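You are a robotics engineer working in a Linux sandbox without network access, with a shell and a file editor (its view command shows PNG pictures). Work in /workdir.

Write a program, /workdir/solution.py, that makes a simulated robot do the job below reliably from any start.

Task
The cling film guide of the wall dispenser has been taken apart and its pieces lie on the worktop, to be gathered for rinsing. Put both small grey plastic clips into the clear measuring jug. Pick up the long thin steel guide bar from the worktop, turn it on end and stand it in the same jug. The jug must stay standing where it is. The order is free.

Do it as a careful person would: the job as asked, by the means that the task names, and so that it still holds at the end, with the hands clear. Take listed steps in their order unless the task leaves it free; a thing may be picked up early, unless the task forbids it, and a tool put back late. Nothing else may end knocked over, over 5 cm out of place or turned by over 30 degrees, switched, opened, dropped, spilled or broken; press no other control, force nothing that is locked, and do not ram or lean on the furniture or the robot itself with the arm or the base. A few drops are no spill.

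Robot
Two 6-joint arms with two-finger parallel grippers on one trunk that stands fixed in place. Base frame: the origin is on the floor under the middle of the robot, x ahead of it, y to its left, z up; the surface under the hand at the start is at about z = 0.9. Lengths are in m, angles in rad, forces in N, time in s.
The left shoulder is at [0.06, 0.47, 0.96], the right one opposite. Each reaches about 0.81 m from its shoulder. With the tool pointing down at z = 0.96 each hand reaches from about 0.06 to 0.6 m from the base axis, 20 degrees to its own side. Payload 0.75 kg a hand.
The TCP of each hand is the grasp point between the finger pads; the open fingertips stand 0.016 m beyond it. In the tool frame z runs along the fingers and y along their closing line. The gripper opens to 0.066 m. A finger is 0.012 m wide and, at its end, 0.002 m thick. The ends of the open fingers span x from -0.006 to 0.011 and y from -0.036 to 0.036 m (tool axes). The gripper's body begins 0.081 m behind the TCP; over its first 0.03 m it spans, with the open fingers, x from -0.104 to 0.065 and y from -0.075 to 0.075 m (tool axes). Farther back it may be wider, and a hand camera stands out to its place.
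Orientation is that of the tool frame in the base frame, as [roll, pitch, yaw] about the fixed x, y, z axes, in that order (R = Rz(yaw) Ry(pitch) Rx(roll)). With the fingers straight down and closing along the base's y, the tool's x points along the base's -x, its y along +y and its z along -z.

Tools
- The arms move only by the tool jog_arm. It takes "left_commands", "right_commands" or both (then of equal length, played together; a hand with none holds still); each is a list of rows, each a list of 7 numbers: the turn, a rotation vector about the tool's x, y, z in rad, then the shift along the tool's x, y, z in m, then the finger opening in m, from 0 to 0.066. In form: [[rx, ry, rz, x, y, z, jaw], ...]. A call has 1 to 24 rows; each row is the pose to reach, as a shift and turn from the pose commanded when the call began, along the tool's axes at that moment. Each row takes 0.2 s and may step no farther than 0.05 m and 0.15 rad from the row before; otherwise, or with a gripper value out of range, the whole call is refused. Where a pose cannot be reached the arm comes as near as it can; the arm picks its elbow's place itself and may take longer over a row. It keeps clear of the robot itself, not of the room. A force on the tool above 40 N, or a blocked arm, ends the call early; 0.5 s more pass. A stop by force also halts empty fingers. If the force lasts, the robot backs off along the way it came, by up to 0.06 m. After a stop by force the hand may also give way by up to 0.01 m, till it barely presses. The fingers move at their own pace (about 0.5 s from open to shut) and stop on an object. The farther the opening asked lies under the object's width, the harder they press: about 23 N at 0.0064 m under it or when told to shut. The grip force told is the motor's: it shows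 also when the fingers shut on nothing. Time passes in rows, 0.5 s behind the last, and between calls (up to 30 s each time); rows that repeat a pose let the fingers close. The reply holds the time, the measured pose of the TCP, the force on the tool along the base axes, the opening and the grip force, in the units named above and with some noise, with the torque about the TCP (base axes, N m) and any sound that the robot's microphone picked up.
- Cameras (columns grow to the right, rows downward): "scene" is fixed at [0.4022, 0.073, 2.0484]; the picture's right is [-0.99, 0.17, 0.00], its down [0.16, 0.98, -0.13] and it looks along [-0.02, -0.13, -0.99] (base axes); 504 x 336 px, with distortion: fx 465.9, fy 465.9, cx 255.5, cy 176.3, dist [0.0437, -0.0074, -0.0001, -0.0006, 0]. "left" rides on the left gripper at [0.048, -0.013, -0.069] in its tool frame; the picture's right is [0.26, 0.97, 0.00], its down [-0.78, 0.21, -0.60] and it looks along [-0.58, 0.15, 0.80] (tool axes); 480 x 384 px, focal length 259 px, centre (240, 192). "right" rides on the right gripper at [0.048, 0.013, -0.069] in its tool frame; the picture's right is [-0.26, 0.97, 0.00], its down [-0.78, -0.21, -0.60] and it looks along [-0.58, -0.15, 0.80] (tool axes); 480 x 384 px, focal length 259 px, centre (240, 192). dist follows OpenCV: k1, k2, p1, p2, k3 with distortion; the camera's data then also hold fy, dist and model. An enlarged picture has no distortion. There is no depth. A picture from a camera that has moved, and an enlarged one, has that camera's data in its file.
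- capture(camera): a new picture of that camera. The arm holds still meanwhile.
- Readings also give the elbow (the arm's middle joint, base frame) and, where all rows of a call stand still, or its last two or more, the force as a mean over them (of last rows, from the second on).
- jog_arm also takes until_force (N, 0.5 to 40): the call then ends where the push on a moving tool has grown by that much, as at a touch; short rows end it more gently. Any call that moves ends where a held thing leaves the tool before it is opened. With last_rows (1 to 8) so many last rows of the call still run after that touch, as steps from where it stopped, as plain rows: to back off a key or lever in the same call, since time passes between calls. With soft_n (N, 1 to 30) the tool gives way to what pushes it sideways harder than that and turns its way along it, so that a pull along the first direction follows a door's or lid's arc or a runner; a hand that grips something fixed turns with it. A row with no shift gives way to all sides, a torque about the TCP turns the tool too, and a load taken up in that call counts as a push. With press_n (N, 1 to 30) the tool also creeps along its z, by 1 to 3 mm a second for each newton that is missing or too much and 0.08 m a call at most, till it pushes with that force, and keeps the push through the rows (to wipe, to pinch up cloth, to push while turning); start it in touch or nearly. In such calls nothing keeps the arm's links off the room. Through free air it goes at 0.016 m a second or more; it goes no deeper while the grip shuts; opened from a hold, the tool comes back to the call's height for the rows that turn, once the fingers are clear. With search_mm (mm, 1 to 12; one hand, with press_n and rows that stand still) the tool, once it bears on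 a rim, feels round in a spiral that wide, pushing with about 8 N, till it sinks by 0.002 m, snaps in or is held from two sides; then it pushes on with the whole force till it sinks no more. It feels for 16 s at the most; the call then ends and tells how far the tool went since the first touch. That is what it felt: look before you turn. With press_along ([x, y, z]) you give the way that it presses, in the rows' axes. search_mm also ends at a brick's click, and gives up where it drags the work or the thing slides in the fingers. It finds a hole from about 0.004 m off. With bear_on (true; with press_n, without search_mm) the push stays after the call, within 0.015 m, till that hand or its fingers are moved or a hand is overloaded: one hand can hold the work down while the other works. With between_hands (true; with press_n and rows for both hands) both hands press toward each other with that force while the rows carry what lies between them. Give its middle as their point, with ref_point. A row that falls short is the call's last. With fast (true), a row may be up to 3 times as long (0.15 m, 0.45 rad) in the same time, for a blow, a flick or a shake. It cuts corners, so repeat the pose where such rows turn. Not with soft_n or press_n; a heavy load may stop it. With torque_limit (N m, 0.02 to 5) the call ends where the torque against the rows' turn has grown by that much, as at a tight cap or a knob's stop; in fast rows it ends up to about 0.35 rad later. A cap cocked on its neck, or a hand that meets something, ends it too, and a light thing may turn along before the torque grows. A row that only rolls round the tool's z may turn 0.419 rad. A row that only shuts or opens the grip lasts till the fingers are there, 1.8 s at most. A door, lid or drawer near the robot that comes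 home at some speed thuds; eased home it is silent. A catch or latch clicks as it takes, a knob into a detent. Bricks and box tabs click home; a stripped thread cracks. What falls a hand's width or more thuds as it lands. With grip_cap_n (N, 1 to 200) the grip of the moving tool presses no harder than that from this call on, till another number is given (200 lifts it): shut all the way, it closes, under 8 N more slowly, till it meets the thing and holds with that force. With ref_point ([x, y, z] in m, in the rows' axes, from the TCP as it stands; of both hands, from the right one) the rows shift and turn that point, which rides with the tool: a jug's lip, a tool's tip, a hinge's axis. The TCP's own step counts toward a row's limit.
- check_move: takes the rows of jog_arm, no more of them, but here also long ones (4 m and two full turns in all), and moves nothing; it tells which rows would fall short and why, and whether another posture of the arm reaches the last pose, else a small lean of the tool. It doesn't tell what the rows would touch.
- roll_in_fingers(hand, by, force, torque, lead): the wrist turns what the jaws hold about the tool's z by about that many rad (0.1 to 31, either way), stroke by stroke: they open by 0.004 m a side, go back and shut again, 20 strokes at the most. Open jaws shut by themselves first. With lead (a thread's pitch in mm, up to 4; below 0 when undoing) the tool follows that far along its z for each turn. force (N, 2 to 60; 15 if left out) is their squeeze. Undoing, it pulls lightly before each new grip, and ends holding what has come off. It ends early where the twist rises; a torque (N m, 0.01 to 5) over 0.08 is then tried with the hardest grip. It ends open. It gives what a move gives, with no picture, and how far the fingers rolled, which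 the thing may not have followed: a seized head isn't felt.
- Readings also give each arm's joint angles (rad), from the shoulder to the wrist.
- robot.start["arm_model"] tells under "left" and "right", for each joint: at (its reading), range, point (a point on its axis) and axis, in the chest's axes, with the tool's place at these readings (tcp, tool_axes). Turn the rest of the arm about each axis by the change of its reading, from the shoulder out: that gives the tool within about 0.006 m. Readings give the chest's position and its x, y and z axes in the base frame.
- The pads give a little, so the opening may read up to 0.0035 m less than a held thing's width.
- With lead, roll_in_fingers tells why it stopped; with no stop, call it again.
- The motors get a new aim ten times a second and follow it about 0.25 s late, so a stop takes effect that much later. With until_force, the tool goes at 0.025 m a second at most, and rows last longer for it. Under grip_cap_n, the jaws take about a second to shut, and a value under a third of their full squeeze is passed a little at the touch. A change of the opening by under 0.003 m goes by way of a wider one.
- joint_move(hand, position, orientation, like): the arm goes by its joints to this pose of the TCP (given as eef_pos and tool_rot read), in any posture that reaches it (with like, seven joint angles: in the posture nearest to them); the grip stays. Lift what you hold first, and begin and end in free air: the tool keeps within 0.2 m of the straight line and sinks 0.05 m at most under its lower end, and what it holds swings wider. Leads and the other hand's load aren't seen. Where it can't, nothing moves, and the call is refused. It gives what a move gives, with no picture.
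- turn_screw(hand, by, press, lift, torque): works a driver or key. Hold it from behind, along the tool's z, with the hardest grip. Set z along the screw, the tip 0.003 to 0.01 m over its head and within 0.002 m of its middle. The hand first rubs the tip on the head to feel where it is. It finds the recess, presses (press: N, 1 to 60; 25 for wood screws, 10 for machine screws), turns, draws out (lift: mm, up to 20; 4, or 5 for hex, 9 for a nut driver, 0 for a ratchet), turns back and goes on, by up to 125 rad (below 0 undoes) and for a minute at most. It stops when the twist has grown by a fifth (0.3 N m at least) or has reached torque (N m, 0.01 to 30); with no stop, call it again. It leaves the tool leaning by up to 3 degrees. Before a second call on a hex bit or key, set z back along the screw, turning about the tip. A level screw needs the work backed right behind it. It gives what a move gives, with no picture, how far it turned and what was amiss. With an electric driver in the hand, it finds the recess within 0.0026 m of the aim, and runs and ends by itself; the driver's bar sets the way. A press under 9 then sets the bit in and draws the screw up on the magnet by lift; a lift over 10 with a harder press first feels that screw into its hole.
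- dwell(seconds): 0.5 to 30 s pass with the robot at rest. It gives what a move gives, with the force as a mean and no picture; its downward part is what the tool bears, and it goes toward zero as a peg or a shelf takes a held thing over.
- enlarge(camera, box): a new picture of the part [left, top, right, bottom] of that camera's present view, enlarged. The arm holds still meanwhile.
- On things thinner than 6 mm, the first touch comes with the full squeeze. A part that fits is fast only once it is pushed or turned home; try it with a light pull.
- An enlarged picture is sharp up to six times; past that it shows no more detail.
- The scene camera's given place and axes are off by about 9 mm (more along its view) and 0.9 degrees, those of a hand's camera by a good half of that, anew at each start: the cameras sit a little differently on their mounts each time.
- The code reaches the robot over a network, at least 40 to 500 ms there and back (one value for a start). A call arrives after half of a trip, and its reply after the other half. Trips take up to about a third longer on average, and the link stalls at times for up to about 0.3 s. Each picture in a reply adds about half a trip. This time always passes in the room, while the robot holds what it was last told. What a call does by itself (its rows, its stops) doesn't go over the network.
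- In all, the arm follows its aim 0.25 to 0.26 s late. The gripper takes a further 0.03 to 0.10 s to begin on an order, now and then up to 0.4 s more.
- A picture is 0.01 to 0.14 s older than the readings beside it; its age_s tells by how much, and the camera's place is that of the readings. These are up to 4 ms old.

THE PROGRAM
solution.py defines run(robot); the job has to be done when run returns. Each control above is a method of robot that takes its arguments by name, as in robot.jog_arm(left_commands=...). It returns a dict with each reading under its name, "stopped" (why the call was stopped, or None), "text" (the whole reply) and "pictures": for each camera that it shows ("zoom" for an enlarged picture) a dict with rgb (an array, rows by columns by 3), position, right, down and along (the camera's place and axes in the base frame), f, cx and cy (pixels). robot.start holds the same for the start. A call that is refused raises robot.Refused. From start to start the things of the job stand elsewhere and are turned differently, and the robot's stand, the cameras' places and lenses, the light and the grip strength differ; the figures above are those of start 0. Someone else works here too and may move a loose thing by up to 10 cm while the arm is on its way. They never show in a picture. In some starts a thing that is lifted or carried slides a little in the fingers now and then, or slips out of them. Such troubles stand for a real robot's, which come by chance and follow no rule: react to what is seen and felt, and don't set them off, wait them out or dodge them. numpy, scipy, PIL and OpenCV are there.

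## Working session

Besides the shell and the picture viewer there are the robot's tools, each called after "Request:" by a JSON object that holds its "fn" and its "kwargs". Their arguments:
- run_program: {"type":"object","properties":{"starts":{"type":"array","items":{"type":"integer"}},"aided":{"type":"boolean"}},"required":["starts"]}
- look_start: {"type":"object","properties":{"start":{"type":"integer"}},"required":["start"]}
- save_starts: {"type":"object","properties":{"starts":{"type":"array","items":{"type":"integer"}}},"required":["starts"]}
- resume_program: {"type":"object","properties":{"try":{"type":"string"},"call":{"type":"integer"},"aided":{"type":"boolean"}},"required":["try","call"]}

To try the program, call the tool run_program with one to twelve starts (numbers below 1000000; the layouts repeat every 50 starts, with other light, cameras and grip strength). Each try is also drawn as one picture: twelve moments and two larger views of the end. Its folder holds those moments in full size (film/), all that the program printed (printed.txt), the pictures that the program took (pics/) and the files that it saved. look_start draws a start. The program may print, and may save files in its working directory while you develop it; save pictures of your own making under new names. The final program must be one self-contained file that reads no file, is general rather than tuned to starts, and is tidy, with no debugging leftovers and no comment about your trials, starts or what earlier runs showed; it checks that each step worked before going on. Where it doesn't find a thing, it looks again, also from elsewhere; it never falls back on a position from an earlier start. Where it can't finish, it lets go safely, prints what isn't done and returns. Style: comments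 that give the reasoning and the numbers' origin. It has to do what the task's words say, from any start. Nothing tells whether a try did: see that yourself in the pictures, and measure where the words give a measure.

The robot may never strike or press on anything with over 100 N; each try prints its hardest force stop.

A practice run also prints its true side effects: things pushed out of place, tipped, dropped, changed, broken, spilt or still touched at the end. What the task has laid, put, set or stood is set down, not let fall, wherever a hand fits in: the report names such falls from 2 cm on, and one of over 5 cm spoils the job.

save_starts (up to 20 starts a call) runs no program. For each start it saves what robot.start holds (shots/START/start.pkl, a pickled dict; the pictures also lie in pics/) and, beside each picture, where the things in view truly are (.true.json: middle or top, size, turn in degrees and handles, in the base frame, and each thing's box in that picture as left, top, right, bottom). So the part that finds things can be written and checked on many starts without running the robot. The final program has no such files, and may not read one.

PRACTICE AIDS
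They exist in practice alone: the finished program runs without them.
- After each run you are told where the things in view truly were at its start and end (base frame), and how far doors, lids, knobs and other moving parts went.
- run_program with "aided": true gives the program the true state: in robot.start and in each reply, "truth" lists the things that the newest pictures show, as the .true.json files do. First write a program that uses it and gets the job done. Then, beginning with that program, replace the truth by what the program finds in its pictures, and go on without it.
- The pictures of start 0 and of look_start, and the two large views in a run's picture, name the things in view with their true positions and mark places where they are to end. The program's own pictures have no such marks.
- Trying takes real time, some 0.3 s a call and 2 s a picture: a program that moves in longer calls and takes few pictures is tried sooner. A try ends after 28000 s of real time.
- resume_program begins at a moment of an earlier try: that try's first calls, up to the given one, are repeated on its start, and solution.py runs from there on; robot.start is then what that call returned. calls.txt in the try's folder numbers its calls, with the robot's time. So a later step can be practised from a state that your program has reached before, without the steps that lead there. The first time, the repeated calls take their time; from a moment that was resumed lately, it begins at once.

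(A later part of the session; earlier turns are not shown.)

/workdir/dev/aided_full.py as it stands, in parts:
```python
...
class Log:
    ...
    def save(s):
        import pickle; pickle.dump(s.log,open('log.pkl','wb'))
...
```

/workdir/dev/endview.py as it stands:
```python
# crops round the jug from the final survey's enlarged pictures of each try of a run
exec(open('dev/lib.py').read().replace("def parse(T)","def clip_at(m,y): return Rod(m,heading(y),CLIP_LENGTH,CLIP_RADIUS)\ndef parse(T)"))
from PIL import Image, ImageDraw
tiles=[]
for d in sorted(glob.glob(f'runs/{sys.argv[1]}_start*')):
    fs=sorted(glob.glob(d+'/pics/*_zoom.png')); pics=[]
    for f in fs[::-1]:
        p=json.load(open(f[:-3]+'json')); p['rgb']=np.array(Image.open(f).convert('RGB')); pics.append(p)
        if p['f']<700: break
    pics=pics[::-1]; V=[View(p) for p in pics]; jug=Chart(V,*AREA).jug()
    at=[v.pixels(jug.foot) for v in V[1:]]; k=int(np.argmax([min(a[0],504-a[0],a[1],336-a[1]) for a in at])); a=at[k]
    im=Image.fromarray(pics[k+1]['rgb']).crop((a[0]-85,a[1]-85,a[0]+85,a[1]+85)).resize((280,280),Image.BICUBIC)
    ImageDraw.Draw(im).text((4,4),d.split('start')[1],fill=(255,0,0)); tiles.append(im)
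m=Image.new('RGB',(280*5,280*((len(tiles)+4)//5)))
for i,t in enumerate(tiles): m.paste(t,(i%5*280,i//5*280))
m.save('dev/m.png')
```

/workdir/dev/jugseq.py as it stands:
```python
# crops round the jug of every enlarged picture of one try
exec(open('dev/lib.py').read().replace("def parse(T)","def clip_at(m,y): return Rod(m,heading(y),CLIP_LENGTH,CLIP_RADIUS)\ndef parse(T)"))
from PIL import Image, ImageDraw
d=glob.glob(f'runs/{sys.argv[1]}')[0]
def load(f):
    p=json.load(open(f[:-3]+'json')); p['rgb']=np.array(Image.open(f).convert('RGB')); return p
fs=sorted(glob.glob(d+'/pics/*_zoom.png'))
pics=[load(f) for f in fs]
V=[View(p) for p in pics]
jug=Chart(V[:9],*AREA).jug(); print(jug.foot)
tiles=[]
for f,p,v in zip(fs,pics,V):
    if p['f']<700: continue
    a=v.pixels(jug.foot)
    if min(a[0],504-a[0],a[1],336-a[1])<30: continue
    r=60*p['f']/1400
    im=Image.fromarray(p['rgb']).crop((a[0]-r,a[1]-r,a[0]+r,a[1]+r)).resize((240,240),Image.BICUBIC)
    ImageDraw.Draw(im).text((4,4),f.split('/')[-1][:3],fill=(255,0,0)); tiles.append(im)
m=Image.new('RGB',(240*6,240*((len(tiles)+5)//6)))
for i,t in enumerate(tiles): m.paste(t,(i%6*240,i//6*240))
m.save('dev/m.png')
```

View /workdir/dev/m.png

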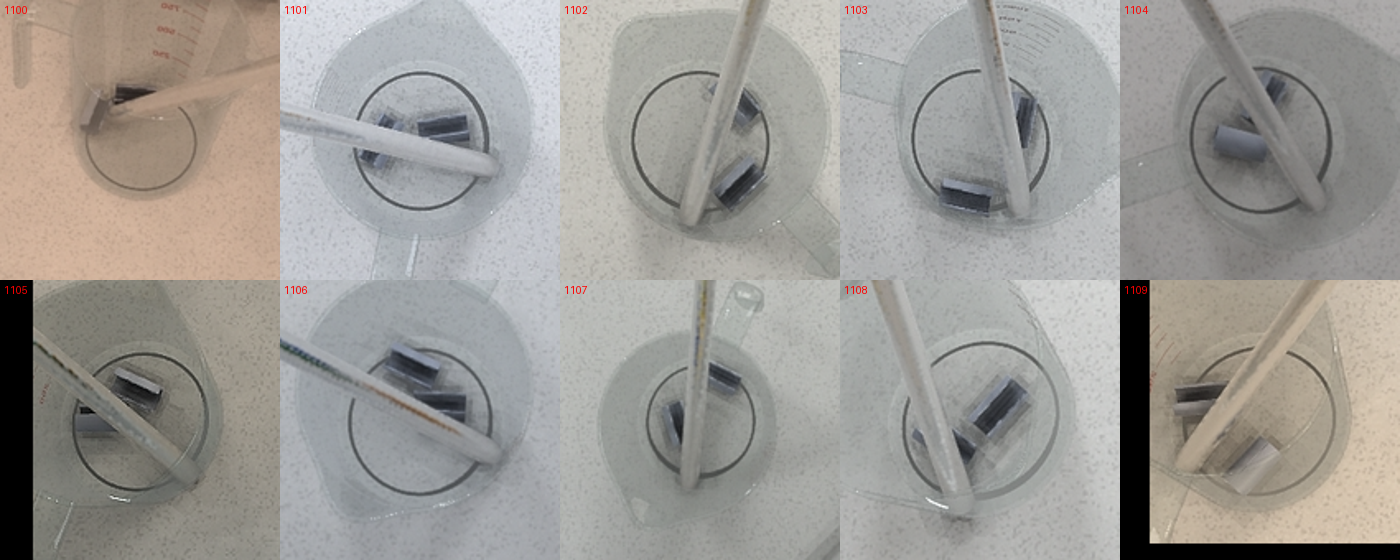

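View /workdir/runs/045_start1100/film.png

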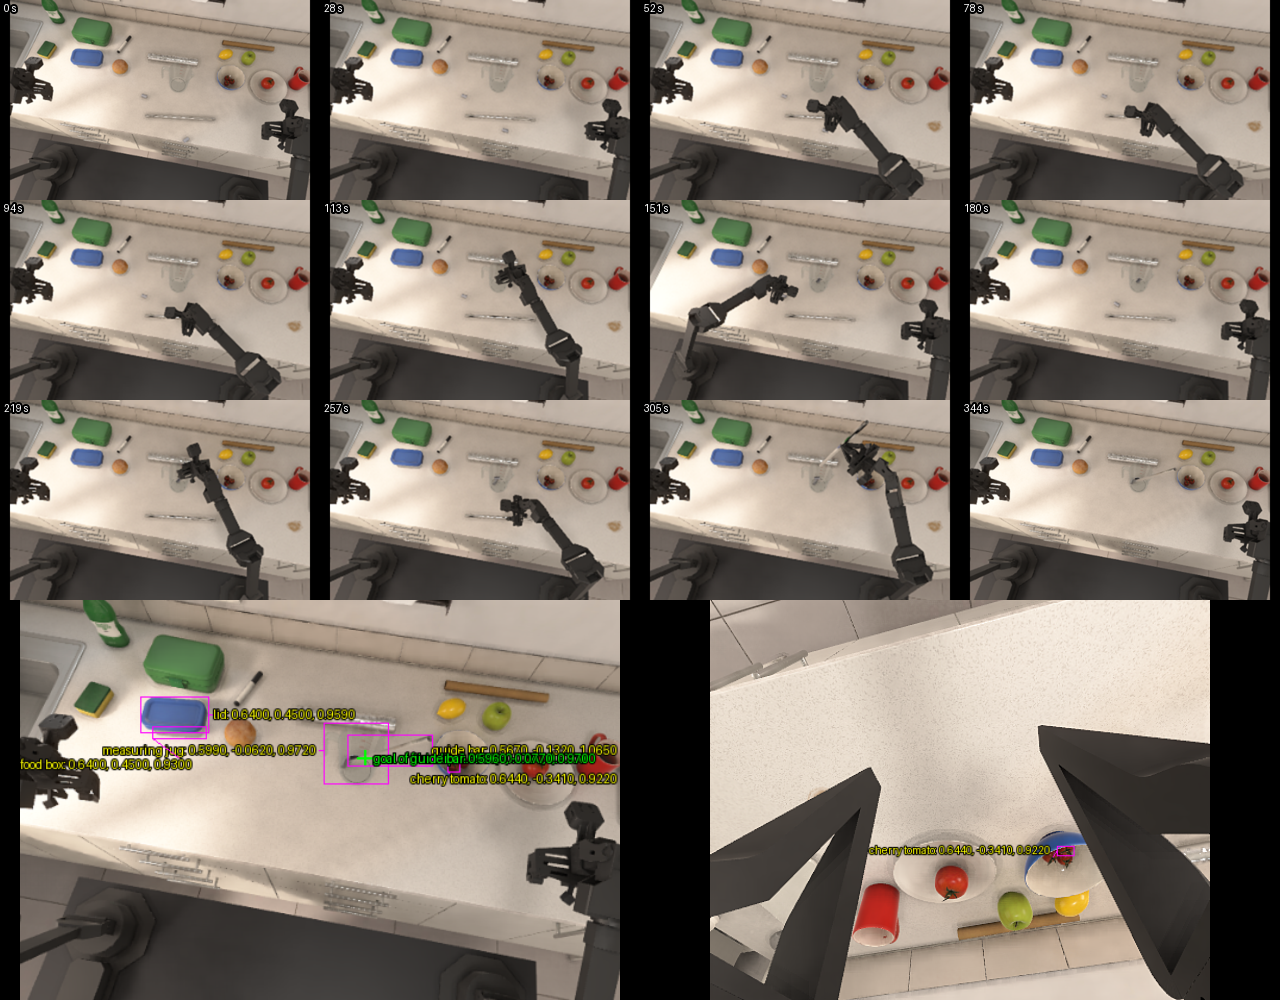

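Request:
{"fn": "run_program", "kwargs": {"starts": [1110,1111,1112,1113,1114,1115,1116,1117,1118,1119]}}

```text
start 1110: the program ran to its end; ended at 321 s after 217 calls; force stops 0; side effects: none; picture: runs/046_start1110/film.png
truly, at the start (base frame, m): film clip middle [0.315, 0.147, 0.907], turned 12.0 degrees; measuring jug middle [0.573, -0.105, 0.972], turned 78.0 degrees; film clip middle [0.446, -0.135, 0.907], turned 139.0 degrees; guide bar middle [0.374, -0.06, 0.907], turned -81.0 degrees; lid middle [0.59, 0.45, 0.959], turned -84.0 degrees; food box middle [0.59, 0.45, 0.93], turned -84.0 degrees; cherry tomato middle [0.594, -0.341, 0.922], turned -10.0 degrees; cherry tomato middle [0.61, -0.368, 0.922], turned -90.0 degrees; cereal bowl middle [0.61, -0.35, 0.934], turned -90.0 degrees; tomato middle [0.63, -0.56, 0.931], turned -90.0 degrees; film clip's sprung half middle [0.317, 0.138, 0.908], turned to -6.0 degrees (shut -6.0, open 28.0); side plate middle [0.62, -0.57, 0.91], turned -70.0 degrees; bread roll middle [0.59, 0.27, 0.923]; cherry tomato middle [0.626, -0.341, 0.922], turned -50.0 degrees; top left kitchen unit drawer middle [0.521, 0.445, 0.777], slid to 0.0 (shut 0.0, open 0.575); film clip's sprung half middle [0.453, -0.128, 0.908], turned to -6.0 degrees (shut -6.0, open 28.0)
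truly, at the end (base frame, m): film clip middle [0.589, -0.094, 0.911], turned 3.0 degrees; measuring jug middle [0.573, -0.105, 0.972], turned 78.0 degrees; film clip middle [0.559, -0.118, 0.912], turned 120.0 degrees; guide bar middle [0.514, -0.13, 1.058], turned -169.0 degrees; lid middle [0.59, 0.45, 0.959], turned -84.0 degrees; food box middle [0.59, 0.45, 0.93], turned -84.0 degrees; cherry tomato middle [0.594, -0.341, 0.922], turned -10.0 degrees; cherry tomato middle [0.61, -0.368, 0.922], turned -90.0 degrees; cereal bowl middle [0.61, -0.35, 0.934], turned -90.0 degrees; tomato middle [0.63, -0.56, 0.931], turned -90.0 degrees; side plate middle [0.62, -0.57, 0.91], turned -70.0 degrees; cherry tomato middle [0.626, -0.341, 0.922], turned -50.0 degrees; bread roll middle [0.59, 0.27, 0.923]; top left kitchen unit drawer middle [0.521, 0.445, 0.777], slid to 0.0 (shut 0.0, open 0.575)
truly, parts that move: film clip's sprung half turns from -6 (shut) to 28 (open) degrees: -6 at the start, -6 to -6 on the way, -6 at the end; top left kitchen unit drawer slides from 0 (shut) to 575 (open) mm: 0 at the start, 0 to 0 on the way, 0 at the end; film clip's sprung half turns from -6 (shut) to 28 (open) degrees: -6 at the start, -6 to -6 on the way, -6 at the end; top right kitchen unit drawer slides from 0 (shut) to 575 (open) mm: 0 at the start, 0 to 0 on the way, 0 at the end; second right kitchen unit drawer slides from 0 (shut) to 575 (open) mm: 0 at the start, 0 to 0 on the way, 0 at the end; film clip's sprung half turns from -6 (shut) to 28 (open) degrees: -6.1 at the start, -6.1 to -6.1 on the way, -6.1 at the end; film clip's sprung half turns from -6 (shut) to 28 (open) degrees: -6.1 at the start, -6.1 to -6.1 on the way, -6.1 at the end; film clip's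 sprung half turns from -6 (shut) to 28 (open) degrees: -6.1 at the start, -6.1 to -6.1 on the way, -6.1 at the end
setback: the left hand does not find the thing where it lay
done: both clips and the bar are in the jug

start 1111: the program ran to its end; ended at 192 s after 191 calls; force stops 0; side effects: none; picture: runs/046_start1111/film.png
truly, at the start (base frame, m): film clip middle [0.275, 0.043, 0.907], turned -162.0 degrees; measuring jug middle [0.526, -0.041, 0.972], turned 17.0 degrees; film clip middle [0.283, -0.047, 0.907], turned -45.0 degrees; guide bar middle [0.365, -0.075, 0.907], turned -83.0 degrees; lid middle [0.59, 0.5, 0.959], turned -84.0 degrees; food box middle [0.59, 0.5, 0.93], turned -84.0 degrees; bread roll middle [0.59, 0.32, 0.923]; tomato middle [0.63, -0.51, 0.931], turned -90.0 degrees; side plate middle [0.62, -0.52, 0.91], turned -70.0 degrees; cherry tomato middle [0.594, -0.291, 0.922], turned -10.0 degrees; cherry tomato middle [0.61, -0.318, 0.922], turned -90.0 degrees; cereal bowl middle [0.61, -0.3, 0.934], turned -90.0 degrees; cherry tomato middle [0.626, -0.291, 0.922], turned -50.0 degrees
truly, at the end (base frame, m): measuring jug middle [0.526, -0.041, 0.972], turned 16.0 degrees; film clip middle [0.548, -0.042, 0.916], turned -78.0 degrees; guide bar middle [0.445, -0.065, 1.063], turned -160.0 degrees; lid middle [0.59, 0.5, 0.959], turned -84.0 degrees; food box middle [0.59, 0.5, 0.93], turned -84.0 degrees; bread roll middle [0.59, 0.32, 0.923]; tomato middle [0.63, -0.51, 0.931], turned -90.0 degrees; side plate middle [0.62, -0.52, 0.91], turned -70.0 degrees; cherry tomato middle [0.594, -0.291, 0.922], turned -10.0 degrees; cherry tomato middle [0.61, -0.318, 0.922], turned -90.0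 degrees; cereal bowl middle [0.61, -0.3, 0.934], turned -90.0 degrees; cherry tomato middle [0.626, -0.291, 0.922], turned -50.0 degrees
truly, parts that move: film clip's sprung half turns from -6 (shut) to 28 (open) degrees: -6 at the start, -6 to -6 on the way, -6 at the end; film clip's sprung half turns from -6 (shut) to 28 (open) degrees: -6 at the start, -6.1 to -6 on the way, -6.1 at the end; film clip's sprung half turns from -6 (shut) to 28 (open) degrees: -6 at the start, -6 to -6 on the way, -6 at the end; film clip's sprung half turns from -6 (shut) to 28 (open) degrees: -6 at the start, -6 to -6 on the way, -6 at the end; film clip's sprung half turns from -6 (shut) to 28 (open) degrees: -6 at the start, -6 to -6 on the way, -6 at the end; film clip's sprung half turns from -6 (shut) to 28 (open) degrees: -6.1 at the start, -6.1 to -6.1 on the way, -6.1 at the end; film clip's sprung half turns from -6 (shut) to 28 (open) degrees: -6.1 at the start, -6.1 to -6.1 on the way, -6.1 at the end; film clip's sprung half turns from -6 (shut) to 28 (open) degrees: -6.1 at the start, -6.1 to -6.1 on the way, -6.1 at the end
setback: the right hand does not find the thing where it lay
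done: both clips and the bar are in the jug

start 1112: the program ran to its end; ended at 171 s after 154 calls; force stops 0; side effects: none; picture: runs/046_start1112/film.png
truly, at the start (base frame, m): film clip middle [0.243, 0.155, 0.907], turned -23.0 degrees; measuring jug middle [0.493, 0.02, 0.972], turned -155.0 degrees; film clip middle [0.397, -0.14, 0.907], turned 95.0 degrees; guide bar middle [0.36, -0.04, 0.907], turned -90.0 degrees; lid middle [0.59, 0.45, 0.959], turned -84.0 degrees; food box middle [0.59, 0.45, 0.93], turned -84.0 degrees; cherry tomato middle [0.594, -0.341, 0.922], turned -10.0 degrees; cherry tomato middle [0.61, -0.368, 0.922], turned -90.0 degrees; cereal bowl middle [0.61, -0.35, 0.934], turned -90.0 degrees; tomato middle [0.63, -0.56, 0.931], turned -90.0 degrees; film clip's sprung half middle [0.239, 0.146, 0.908], turned to -6.0 degrees (shut -6.0, open 28.0); side plate middle [0.62, -0.57, 0.91], turned -70.0 degrees; bread roll middle [0.59, 0.27, 0.923]; cherry tomato middle [0.626, -0.341, 0.922], turned -50.0 degrees; film clip's sprung half middle [0.406, -0.139, 0.908], turned to -6.0 degrees (shut -6.0, open 28.0)
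truly, at the end (base frame, m): film clip middle [0.52, 0.037, 0.91], turned -106.0 degrees; measuring jug middle [0.493, 0.02, 0.972], turned -155.0 degrees; film clip middle [0.491, 0.059, 0.912], turned -142.0 degrees; guide bar middle [0.471, -0.019, 1.059], turned -122.0 degrees; lid middle [0.59, 0.45, 0.959], turned -84.0 degrees; food box middle [0.59, 0.45, 0.93], turned -84.0 degrees; cherry tomato middle [0.594, -0.341, 0.922], turned -10.0 degrees; cherry tomato middle [0.61, -0.368, 0.922], turned -90.0 degrees; cereal bowl middle [0.61, -0.35, 0.934], turned -90.0 degrees; tomato middle [0.63, -0.56, 0.931], turned -90.0 degrees; bread roll middle [0.59, 0.27, 0.923]; side plate middle [0.62, -0.57, 0.91], turned -70.0 degrees; cherry tomato middle [0.626, -0.341, 0.922], turned -50.0 degrees; top left kitchen unit drawer middle [0.521, 0.445, 0.777], slid to 0.0 (shut 0.0, open 0.575)
truly, parts that move: film clip's sprung half turns from -6 (shut) to 28 (open) degrees: -6 at the start, -6 to -6 on the way, -6 at the end; film clip's sprung half turns from -6 (shut) to 28 (open) degrees: -6 at the start, -6 to -6 on the way, -6 at the end; top left kitchen unit drawer slides from 0 (shut) to 575 (open) mm: 0 at the start, 0 to 0 on the way, 0 at the end; top right kitchen unit drawer slides from 0 (shut) to 575 (open) mm: 0 at the start, 0 to 0 on the way, 0 at the end; film clip's sprung half turns from -6 (shut) to 28 (open) degrees: -6.1 at the start, -6.1 to -6.1 on the way, -6.1 at the end; film clip's sprung half turns from -6 (shut) to 28 (open) degrees: -6.1 at the start, -6.1 to -6.1 on the way, -6.1 at the end; film clip's sprung half turns from -6 (shut) to 28 (open) degrees: -6.1 at the start, -6.1 to -6.1 on the way, -6.1 at the end; film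 clip's sprung half turns from -6 (shut) to 28 (open) degrees: -6.1 at the start, -6.1 to -6.1 on the way, -6.1 at the end
done: both clips and the bar are in the jug

start 1113: the program ran to its end; ended at 232 s after 193 calls; force stops 0; side effects: none; picture: runs/046_start1113/film.png
truly, at the start (base frame, m): film clip middle [0.303, 0.148, 0.907], turned 84.0 degrees; measuring jug middle [0.546, 0.036, 0.972], turned -53.0 degrees; film clip middle [0.315, -0.101, 0.907], turned -94.0 degrees; guide bar middle [0.42, -0.113, 0.907], turned -91.0 degrees; lid middle [0.59, 0.45, 0.959], turned -84.0 degrees; food box middle [0.59, 0.45, 0.93], turned -84.0 degrees; cherry tomato middle [0.594, -0.341, 0.922], turned -10.0 degrees; cherry tomato middle [0.61, -0.368, 0.922], turned -90.0 degrees; cereal bowl middle [0.61, -0.35, 0.934], turned -90.0 degrees; tomato middle [0.63, -0.56, 0.931], turned -90.0 degrees; film clip's sprung half middle [0.312, 0.147, 0.908], turned to -6.0 degrees (shut -6.0, open 28.0); side plate middle [0.62, -0.57, 0.91], turned -70.0 degrees; cherry tomato middle [0.626, -0.341, 0.922], turned -50.0 degrees; bread roll middle [0.59, 0.27, 0.923]; film clip's sprung half middle [0.306, -0.1, 0.908], turned to -6.0 degrees (shut -6.0, open 28.0)
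truly, at the end (base frame, m): film clip middle [0.503, 0.042, 0.911], turned 64.0 degrees; measuring jug middle [0.544, 0.036, 0.972], turned -53.0 degrees; guide bar middle [0.482, 0.028, 1.059], turned -154.0 degrees; cherry tomato middle [0.594, -0.341, 0.922], turned -10.0 degrees; cherry tomato middle [0.61, -0.368, 0.922], turned -90.0 degrees; cereal bowl middle [0.61, -0.35, 0.934], turned -90.0 degrees; tomato middle [0.63, -0.56, 0.931], turned -90.0 degrees; side plate middle [0.62, -0.57, 0.91], turned -70.0 degrees; bread roll middle [0.59, 0.27, 0.923]; cherry tomato middle [0.626, -0.341, 0.922], turned -50.0 degrees
truly, parts that move: film clip's sprung half turns from -6 (shut) to 28 (open) degrees: -6 at the start, -6 to -6 on the way, -6 at the end; film clip's sprung half turns from -6 (shut) to 28 (open) degrees: -6 at the start, -6 to -6 on the way, -6 at the end; film clip's sprung half turns from -6 (shut) to 28 (open) degrees: -6 at the start, -6 to -6 on the way, -6 at the end; film clip's sprung half turns from -6 (shut) to 28 (open) degrees: -6 at the start, -6 to -6 on the way, -6 at the end; film clip's sprung half turns from -6 (shut) to 28 (open) degrees: -6.1 at the start, -6.1 to -6.1 on the way, -6.1 at the end; film clip's sprung half turns from -6 (shut) to 28 (open) degrees: -6.1 at the start, -6.1 to -6.1 on the way, -6.1 at the end; film clip's sprung half turns from -6 (shut) to 28 (open) degrees: -6.1 at the start, -6.1 to -6.1 on the way, -6.1 at the end; film clip's sprung half turns from -6 (shut) to 28 (open) degrees: -6.1 at the start, -6.1 to -6.1 on the way, -6.1 at the end
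setback: the left hand does not find the thing where it lay
setback: the hand and the scene camera disagree about a clip's place
done: both clips and the bar are in the jug

start 1114: the program ran to its end; ended at 200 s after 182 calls; force stops 0; side effects: none; picture: runs/046_start1114/film.png
truly, at the start (base frame, m): film clip middle [0.268, -0.03, 0.907], turned -151.0 degrees; measuring jug middle [0.546, -0.057, 0.972], turned -153.0 degrees; film clip middle [0.242, -0.232, 0.907], turned -62.0 degrees; guide bar middle [0.317, -0.113, 0.907], turned 93.0 degrees; lid middle [0.59, 0.45, 0.959], turned -84.0 degrees; film clip's sprung half middle [0.233, -0.236, 0.908], turned to -6.0 degrees (shut -6.0, open 28.0); food box middle [0.59, 0.45, 0.93], turned -84.0 degrees; cherry tomato middle [0.594, -0.341, 0.922], turned -10.0 degrees; cherry tomato middle [0.61, -0.368, 0.922], turned -90.0 degrees; cereal bowl middle [0.61, -0.35, 0.934], turned -90.0 degrees; tomato middle [0.63, -0.56, 0.931], turned -90.0 degrees; side plate middle [0.62, -0.57, 0.91], turned -70.0 degrees; cherry tomato middle [0.626, -0.341, 0.922], turned -50.0 degrees
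truly, at the end (base frame, m): film clip middle [0.554, -0.081, 0.911], turned -123.0 degrees; measuring jug middle [0.546, -0.056, 0.972], turned -153.0 degrees; film clip middle [0.533, -0.063, 0.915], turned 94.0 degrees; guide bar middle [0.502, -0.056, 1.058], turned 10.0 degrees; lid middle [0.59, 0.45, 0.959], turned -84.0 degrees; food box middle [0.59, 0.45, 0.93], turned -84.0 degrees; cherry tomato middle [0.594, -0.341, 0.922], turned -10.0 degrees; cherry tomato middle [0.61, -0.368, 0.922], turned -90.0 degrees; cereal bowl middle [0.61, -0.35, 0.934], turned -90.0 degrees; tomato middle [0.63, -0.56, 0.931], turned -90.0 degrees; side plate middle [0.62, -0.57, 0.91], turned -70.0 degrees; cherry tomato middle [0.626, -0.341, 0.922], turned -50.0 degrees
truly, parts that move: film clip's sprung half turns from -6 (shut) to 28 (open) degrees: -6 at the start, -6.1 to -6 on the way, -6 at the end; film clip's sprung half turns from -6 (shut) to 28 (open) degrees: -6 at the start, -6 to -6 on the way, -6 at the end; film clip's sprung half turns from -6 (shut) to 28 (open) degrees: -6 at the start, -6 to -6 on the way, -6 at the end; top right kitchen unit drawer slides from 0 (shut) to 575 (open) mm: 0 at the start, 0 to 0 on the way, 0 at the end; second right kitchen unit drawer slides from 0 (shut) to 575 (open) mm: 0 at the start, 0 to 0 on the way, 0 at the end; film clip's sprung half turns from -6 (shut) to 28 (open) degrees: -6.1 at the start, -6.1 to -6.1 on the way, -6.1 at the end; film clip's sprung half turns from -6 (shut) to 28 (open) degrees: -6.1 at the start, -6.1 to -6.1 on the way, -6.1 at the end; film clip's sprung half turns from -6 (shut) to 28 (open) degrees: -6.1 at the start, -6.1 to -6.1 on the way, -6.1 at the end
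setback: the hand and the scene camera disagree about a clip's place
done: both clips and the bar are in the jug

start 1115: the program ran to its end; ended at 213 s after 143 calls; force stops 0; side effects: none; picture: runs/046_start1115/film.png
truly, at the start (base frame, m): film clip middle [0.32, -0.055, 0.907], turned -98.0 degrees; measuring jug middle [0.557, -0.105, 0.972], turned 6.0 degrees; film clip middle [0.262, -0.081, 0.907], turned 122.0 degrees; guide bar middle [0.388, -0.007, 0.907], turned -88.0 degrees; lid middle [0.59, 0.45, 0.959], turned -84.0 degrees; food box middle [0.59, 0.45, 0.93], turned -84.0 degrees; cherry tomato middle [0.594, -0.341, 0.922], turned -10.0 degrees; cherry tomato middle [0.61, -0.368, 0.922], turned -90.0 degrees; cereal bowl middle [0.61, -0.35, 0.934], turned -90.0 degrees; tomato middle [0.63, -0.56, 0.931], turned -90.0 degrees; side plate middle [0.62, -0.57, 0.91], turned -70.0 degrees; cherry tomato middle [0.626, -0.341, 0.922], turned -50.0 degrees; bread roll middle [0.59, 0.27, 0.923]
truly, at the end (base frame, m): film clip middle [0.546, -0.069, 0.91], turned 171.0 degrees; measuring jug middle [0.555, -0.105, 0.972], turned 7.0 degrees; guide bar middle [0.479, -0.121, 1.055], turned -163.0 degrees; lid middle [0.59, 0.45, 0.959], turned -84.0 degrees; food box middle [0.59, 0.45, 0.93], turned -84.0 degrees; cherry tomato middle [0.594, -0.341, 0.922], turned -10.0 degrees; cherry tomato middle [0.61, -0.368, 0.922], turned -90.0 degrees; cereal bowl middle [0.61, -0.35, 0.934], turned -90.0 degrees; tomato middle [0.63, -0.56, 0.931], turned -90.0 degrees; side plate middle [0.62, -0.57, 0.91], turned -70.0 degrees; bread roll middle [0.59, 0.27, 0.923]; cherry tomato middle [0.626,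 -0.341, 0.922], turned -50.0 degrees
truly, parts that move: film clip's sprung half turns from -6 (shut) to 28 (open) degrees: -6 at the start, -6 to -6 on the way, -6 at the end; film clip's sprung half turns from -6 (shut) to 28 (open) degrees: -6 at the start, -6 to -6 on the way, -6 at the end; film clip's sprung half turns from -6 (shut) to 28 (open) degrees: -6.1 at the start, -6.1 to -6.1 on the way, -6.1 at the end; film clip's sprung half turns from -6 (shut) to 28 (open) degrees: -6.1 at the start, -6.1 to -6.1 on the way, -6.1 at the end; film clip's sprung half turns from -6 (shut) to 28 (open) degrees: -6.1 at the start, -6.1 to -6.1 on the way, -6.1 at the end; film clip's sprung half turns from -6 (shut) to 28 (open) degrees: -6.1 at the start, -6.1 to -6.1 on the way, -6.1 at the end; film clip's sprung half turns from -6 (shut) to 28 (open) degrees: -6.1 at the start, -6.1 to -6.1 on the way, -6.1 at the end; film clip's sprung half turns from -6 (shut) to 28 (open) degrees: -6.1 at the start, -6.1 to -6.1 on the way, -6.1 at the end
done: both clips and the bar are in the jug

start 1116: the program ran to its end; ended at 199 s after 150 calls; force stops 0; side effects: none; picture: runs/046_start1116/film.png
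truly, at the start (base frame, m): film clip middle [0.26, -0.039, 0.907], turned 76.0 degrees; measuring jug middle [0.535, -0.058, 0.972], turned 111.0 degrees; film clip middle [0.424, -0.16, 0.907], turned 127.0 degrees; guide bar middle [0.347, -0.12, 0.907], turned -90.0 degrees; lid middle [0.59, 0.45, 0.959], turned -84.0 degrees; food box middle [0.59, 0.45, 0.93], turned -84.0 degrees; cherry tomato middle [0.594, -0.341, 0.922], turned -10.0 degrees; cherry tomato middle [0.61, -0.368, 0.922], turned -90.0 degrees; cereal bowl middle [0.61, -0.35, 0.934], turned -90.0 degrees; tomato middle [0.63, -0.56, 0.931], turned -90.0 degrees; side plate middle [0.62, -0.57, 0.91], turned -70.0 degrees; cherry tomato middle [0.626, -0.341, 0.922], turned -50.0 degrees; bread roll middle [0.59, 0.27, 0.923]; film clip's sprung half middle [0.432, -0.154, 0.908], turned to -6.0 degrees (shut -6.0, open 28.0); top left kitchen unit drawer middle [0.521, 0.445, 0.777], slid to 0.0 (shut 0.0, open 0.575)
truly, at the end (base frame, m): measuring jug middle [0.535, -0.058, 0.972], turned 111.0 degrees; film clip middle [0.522, -0.052, 0.91], turned -96.0 degrees; guide bar middle [0.51, -0.12, 1.059], turned -121.0 degrees; lid middle [0.59, 0.45, 0.959], turned -84.0 degrees; food box middle [0.59, 0.45, 0.93], turned -84.0 degrees; cherry tomato middle [0.594, -0.341, 0.922], turned -10.0 degrees; cherry tomato middle [0.61, -0.368, 0.922], turned -90.0 degrees; cereal bowl middle [0.61, -0.35, 0.934], turned -90.0 degrees; tomato middle [0.63, -0.56, 0.931], turned -90.0 degrees; side plate middle [0.62, -0.57, 0.91], turned -70.0 degrees; bread roll middle [0.59, 0.27, 0.923]; cherry tomato middle [0.626, -0.341, 0.922], turned -50.0 degrees; top left kitchen unit drawer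 middle [0.521, 0.445, 0.777], slid to 0.0 (shut 0.0, open 0.575)
truly, parts that move: film clip's sprung half turns from -6 (shut) to 28 (open) degrees: -6 at the start, -6 to -6 on the way, -6 at the end; top left kitchen unit drawer slides from 0 (shut) to 575 (open) mm: 0 at the start, 0 to 0 on the way, 0 at the end; film clip's sprung half turns from -6 (shut) to 28 (open) degrees: -6 at the start, -6 to -6 on the way, -6 at the end; film clip's sprung half turns from -6 (shut) to 28 (open) degrees: -6 at the start, -6 to -6 on the way, -6 at the end; top right kitchen unit drawer slides from 0 (shut) to 575 (open) mm: 0 at the start, 0 to 0 on the way, 0 at the end; film clip's sprung half turns from -6 (shut) to 28 (open) degrees: -6.1 at the start, -6.1 to -6.1 on the way, -6.1 at the end; film clip's sprung half turns from -6 (shut) to 28 (open) degrees: -6.1 at the start, -6.1 to -6.1 on the way, -6.1 at the end; film clip's sprung half turns from -6 (shut) to 28 (open) degrees: -6.1 at the start, -6.1 to -6.1 on the way, -6.1 at the end
done: both clips and the bar are in the jug

start 1117: the program ran to its end; ended at 181 s after 136 calls; force stops 0; side effects: none; picture: runs/046_start1117/film.png
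truly, at the start (base frame, m): film clip middle [0.26, 0.203, 0.907], turned 152.0 degrees; measuring jug middle [0.561, 0.184, 0.972], turned 107.0 degrees; film clip middle [0.319, -0.07, 0.907], turned -104.0 degrees; guide bar middle [0.349, 0.219, 0.907], turned 91.0 degrees; film clip's sprung half middle [0.264, 0.211, 0.908], turned to -6.0 degrees (shut -6.0, open 28.0); bread roll middle [0.59, 0.47, 0.923]; lid middle [0.59, 0.65, 0.959], turned -84.0 degrees; food box middle [0.59, 0.65, 0.93], turned -84.0 degrees; tomato middle [0.63, -0.36, 0.931], turned -90.0 degrees; side plate middle [0.62, -0.37, 0.91], turned -70.0 degrees; mug middle [0.685, -0.52, 0.947], turned 10.0 degrees; kitchen scale middle [0.61, -0.68, 0.909], turned -93.0 degrees
truly, at the end (base frame, m): measuring jug middle [0.561, 0.184, 0.972], turned 107.0 degrees; guide bar middle [0.51, 0.183, 1.058], turned 170.0 degrees; bread roll middle [0.59, 0.47, 0.923]; lid middle [0.59, 0.65, 0.959], turned -84.0 degrees; food box middle [0.59, 0.65, 0.93], turned -84.0 degrees; tomato middle [0.63, -0.36, 0.931], turned -90.0 degrees; side plate middle [0.62, -0.37, 0.91], turned -70.0 degrees; mug middle [0.685, -0.52, 0.947], turned 10.0 degrees; kitchen scale middle [0.61, -0.68, 0.909], turned -93.0 degrees
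truly, parts that move: film clip's sprung half turns from -6 (shut) to 28 (open) degrees: -6 at the start, -6 to -6 on the way, -6 at the end; film clip's sprung half turns from -6 (shut) to 28 (open) degrees: -6 at the start, -6.1 to -6 on the way, -6.1 at the end; film clip's sprung half turns from -6 (shut) to 28 (open) degrees: -6 at the start, -6 to -6 on the way, -6 at the end; top right kitchen unit drawer slides from 0 (shut) to 575 (open) mm: 0 at the start, 0 to 0 on the way, 0 at the end; second right kitchen unit drawer slides from 0 (shut) to 575 (open) mm: 0 at the start, 0 to 0 on the way, 0 at the end; film clip's sprung half turns from -6 (shut) to 28 (open) degrees: -6.1 at the start, -6.1 to -6.1 on the way, -6.1 at the end; film clip's sprung half turns from -6 (shut) to 28 (open) degrees: -6.1 at the start, -6.1 to -6.1 on the way, -6.1 at the end; film clip's sprung half turns from -6 (shut) to 28 (open) degrees: -6.1 at the start, -6.1 to -6.1 on the way, -6.1 at the end
done: both clips and the bar are in the jug

start 1118: the program ran to its end; ended at 184 s after 147 calls; force stops 0; side effects: none; picture: runs/046_start1118/film.png
truly, at the start (base frame, m): film clip middle [0.272, -0.041, 0.907], turned -152.0 degrees; measuring jug middle [0.516, -0.032, 0.972], turned -105.0 degrees; film clip middle [0.262, 0.06, 0.907], turned 87.0 degrees; guide bar middle [0.365, -0.019, 0.907], turned 81.0 degrees; lid middle [0.59, 0.5, 0.959], turned -84.0 degrees; food box middle [0.59, 0.5, 0.93], turned -84.0 degrees; bread roll middle [0.59, 0.32, 0.923]; tomato middle [0.63, -0.51, 0.931], turned -90.0 degrees; side plate middle [0.62, -0.52, 0.91], turned -70.0 degrees; cherry tomato middle [0.594, -0.291, 0.922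], turned -10.0 degrees; cherry tomato middle [0.61, -0.318, 0.922], turned -90.0 degrees; cereal bowl middle [0.61, -0.3, 0.934], turned -90.0 degrees; cherry tomato middle [0.626, -0.291, 0.922], turned -50.0 degrees; top left kitchen unit drawer middle [0.521, 0.495, 0.777], slid to 0.0 (shut 0.0, open 0.575)
truly, at the end (base frame, m): measuring jug middle [0.516, -0.032, 0.972], turned -105.0 degrees; film clip middle [0.498, 0.005, 0.919], turned 39.0 degrees; guide bar middle [0.47, -0.044, 1.058], turned 26.0 degrees; lid middle [0.59, 0.5, 0.959], turned -84.0 degrees; food box middle [0.59, 0.5, 0.93], turned -84.0 degrees; tomato middle [0.63, -0.51, 0.931], turned -90.0 degrees; bread roll middle [0.59, 0.32, 0.923]; side plate middle [0.62, -0.52, 0.91], turned -70.0 degrees; cherry tomato middle [0.594, -0.291, 0.922], turned -10.0 degrees; cherry tomato middle [0.61, -0.318, 0.922], turned -90.0 degrees; cereal bowl middle [0.61, -0.3, 0.934], turned -90.0 degrees; top left kitchen unit drawer middle [0.521, 0.495, 0.777], slid to 0.0 (shut 0.0, open 0.575); cherry tomato middle [0.626, -0.291, 0.922], turned -50.0 degrees
truly, parts that move: top left kitchen unit drawer slides from 0 (shut) to 575 (open) mm: 0 at the start, 0 to 0 on the way, 0 at the end; film clip's sprung half turns from -6 (shut) to 28 (open) degrees: -6 at the start, -6 to -6 on the way, -6 at the end; film clip's sprung half turns from -6 (shut) to 28 (open) degrees: -6 at the start, -6 to -6 on the way, -6 at the end; top right kitchen unit drawer slides from 0 (shut) to 575 (open) mm: 0 at the start, 0 to 0 on the way, 0 at the end; second right kitchen unit drawer slides from 0 (shut) to 575 (open) mm: 0 at the start, 0 to 0 on the way, 0 at the end; film clip's sprung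 half turns from -6 (shut) to 28 (open) degrees: -6.1 at the start, -6.1 to -6.1 on the way, -6.1 at the end; film clip's sprung half turns from -6 (shut) to 28 (open) degrees: -6.1 at the start, -6.1 to -6.1 on the way, -6.1 at the end; film clip's sprung half turns from -6 (shut) to 28 (open) degrees: -6.1 at the start, -6.1 to -6.1 on the way, -6.1 at the end
done: both clips and the bar are in the jug

start 1119: the program ran to its end; ended at 169 s after 152 calls; force stops 0; side effects: none; picture: runs/046_start1119/film.png
truly, at the start (base frame, m): film clip middle [0.39, 0.138, 0.907], turned -62.0 degrees; measuring jug middle [0.556, -0.001, 0.972], turned -172.0 degrees; film clip middle [0.298, -0.012, 0.907], turned -107.0 degrees; guide bar middle [0.383, -0.073, 0.907], turned 100.0 degrees; lid middle [0.59, 0.45, 0.959], turned -84.0 degrees; food box middle [0.59, 0.45, 0.93], turned -84.0 degrees; cherry tomato middle [0.594, -0.341, 0.922], turned -10.0 degrees; cherry tomato middle [0.61, -0.368, 0.922], turned -90.0 degrees; cereal bowl middle [0.61, -0.35, 0.934], turned -90.0 degrees; tomato middle [0.63, -0.56, 0.931], turned -90.0 degrees; side plate middle [0.62, -0.57, 0.91], turned -70.0 degrees; cherry tomato middle [0.626, -0.341, 0.922], turned -50.0 degrees; bread roll middle [0.59, 0.27, 0.923]; film clip's sprung half middle [0.382, 0.134, 0.908], turned to -6.0 degrees (shut -6.0, open 28.0)
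truly, at the end (base frame, m): film clip middle [0.55, -0.01, 0.91], turned 59.0 degrees; measuring jug middle [0.556, -0.001, 0.972], turned -172.0 degrees; film clip middle [0.582, -0.033, 0.911], turned -172.0 degrees; guide bar middle [0.519, -0.021, 1.058], turned 26.0 degrees; lid middle [0.59, 0.45, 0.959], turned -84.0 degrees; food box middle [0.59, 0.45, 0.93], turned -84.0 degrees; cherry tomato middle [0.594, -0.341, 0.922], turned -10.0 degrees; cherry tomato middle [0.61, -0.368, 0.922], turned -90.0 degrees; cereal bowl middle [0.61, -0.35, 0.934], turned -90.0 degrees; tomato middle [0.63, -0.56, 0.931], turned -90.0 degrees; side plate middle [0.62, -0.57, 0.91], turned -70.0 degrees; bread roll middle [0.59, 0.27, 0.923]; cherry tomato middle [0.626, -0.341, 0.922], turned -50.0 degrees
truly, parts that move: film clip's sprung half turns from -6 (shut) to 28 (open) degrees: -6 at the start, -6 to -6 on the way, -6 at the end; film clip's sprung half turns from -6 (shut) to 28 (open) degrees: -6 at the start, -6 to -6 on the way, -6 at the end; film clip's sprung half turns from -6 (shut) to 28 (open) degrees: -6 at the start, -6 to -6 on the way, -6 at the end; film clip's sprung half turns from -6 (shut) to 28 (open) degrees: -6.1 at the start, -6.1 to -6.1 on the way, -6.1 at the end; film clip's sprung half turns from -6 (shut) to 28 (open) degrees: -6.1 at the start, -6.1 to -6.1 on the way, -6.1 at the end; film clip's sprung half turns from -6 (shut) to 28 (open) degrees: -6.1 at the start, -6.1 to -6.1 on the way, -6.1 at the end; film clip's sprung half turns from -6 (shut) to 28 (open) degrees: -6.1 at the start, -6.1 to -6.1 on the way, -6.1 at the end; film clip's sprung half turns from -6 (shut) to 28 (open) degrees: -6.1 at the start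, -6.1 to -6.1 on the way, -6.1 at the end
done: both clips and the bar are in the jug
```

```bash
cd /workdir && python dev/endview.py 046
```

```text
(no output)
```

View /workdir/dev/m.png

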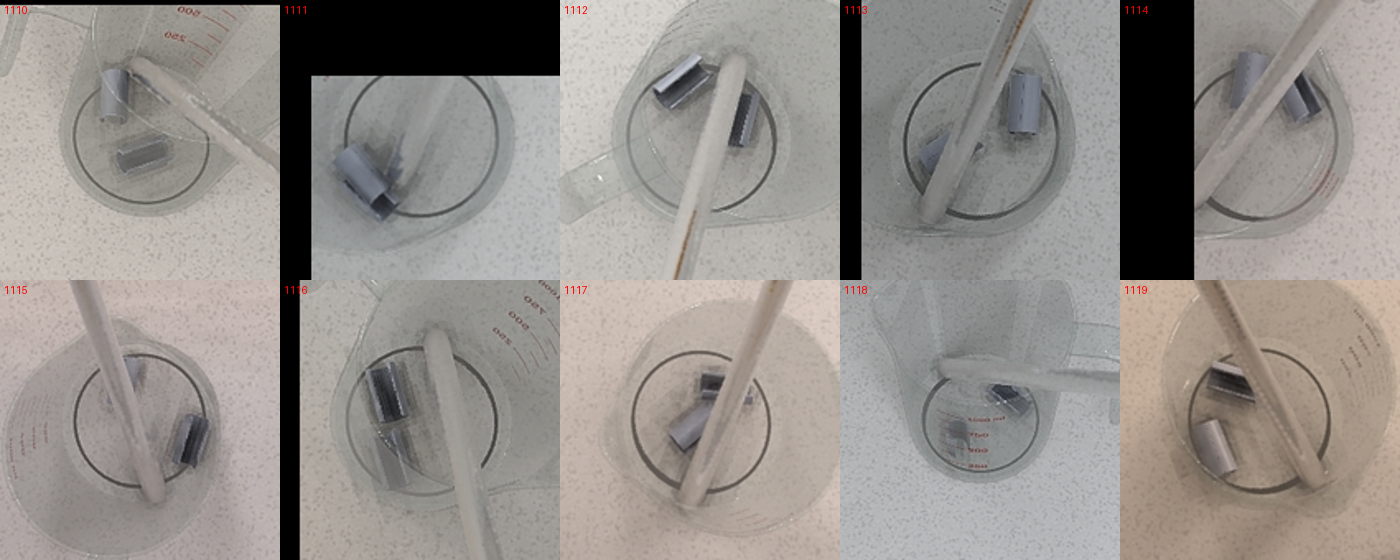

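```bash
cd /workdir && python dev/jugseq.py 046_start1111 && cp dev/m.png dev/m_a.png && python dev/jugseq.py 046_start1115 && cp dev/m.png dev/m_b.png && python -c "
from PIL import Image
a=Image.open('dev/m_a.png');b=Image.open('dev/m_b.png')
m=Image.new('RGB',(a.width,a.height+b.height+20),'white');m.paste(a,(0,0));m.paste(b,(0,a.height+20));m.save('dev/m.png');print(m.size)"
```

```text
[ 0.50856472 -0.02653562  0.9       ]
[ 0.54360237 -0.09338974  0.9       ]
(1440, 1460)
```

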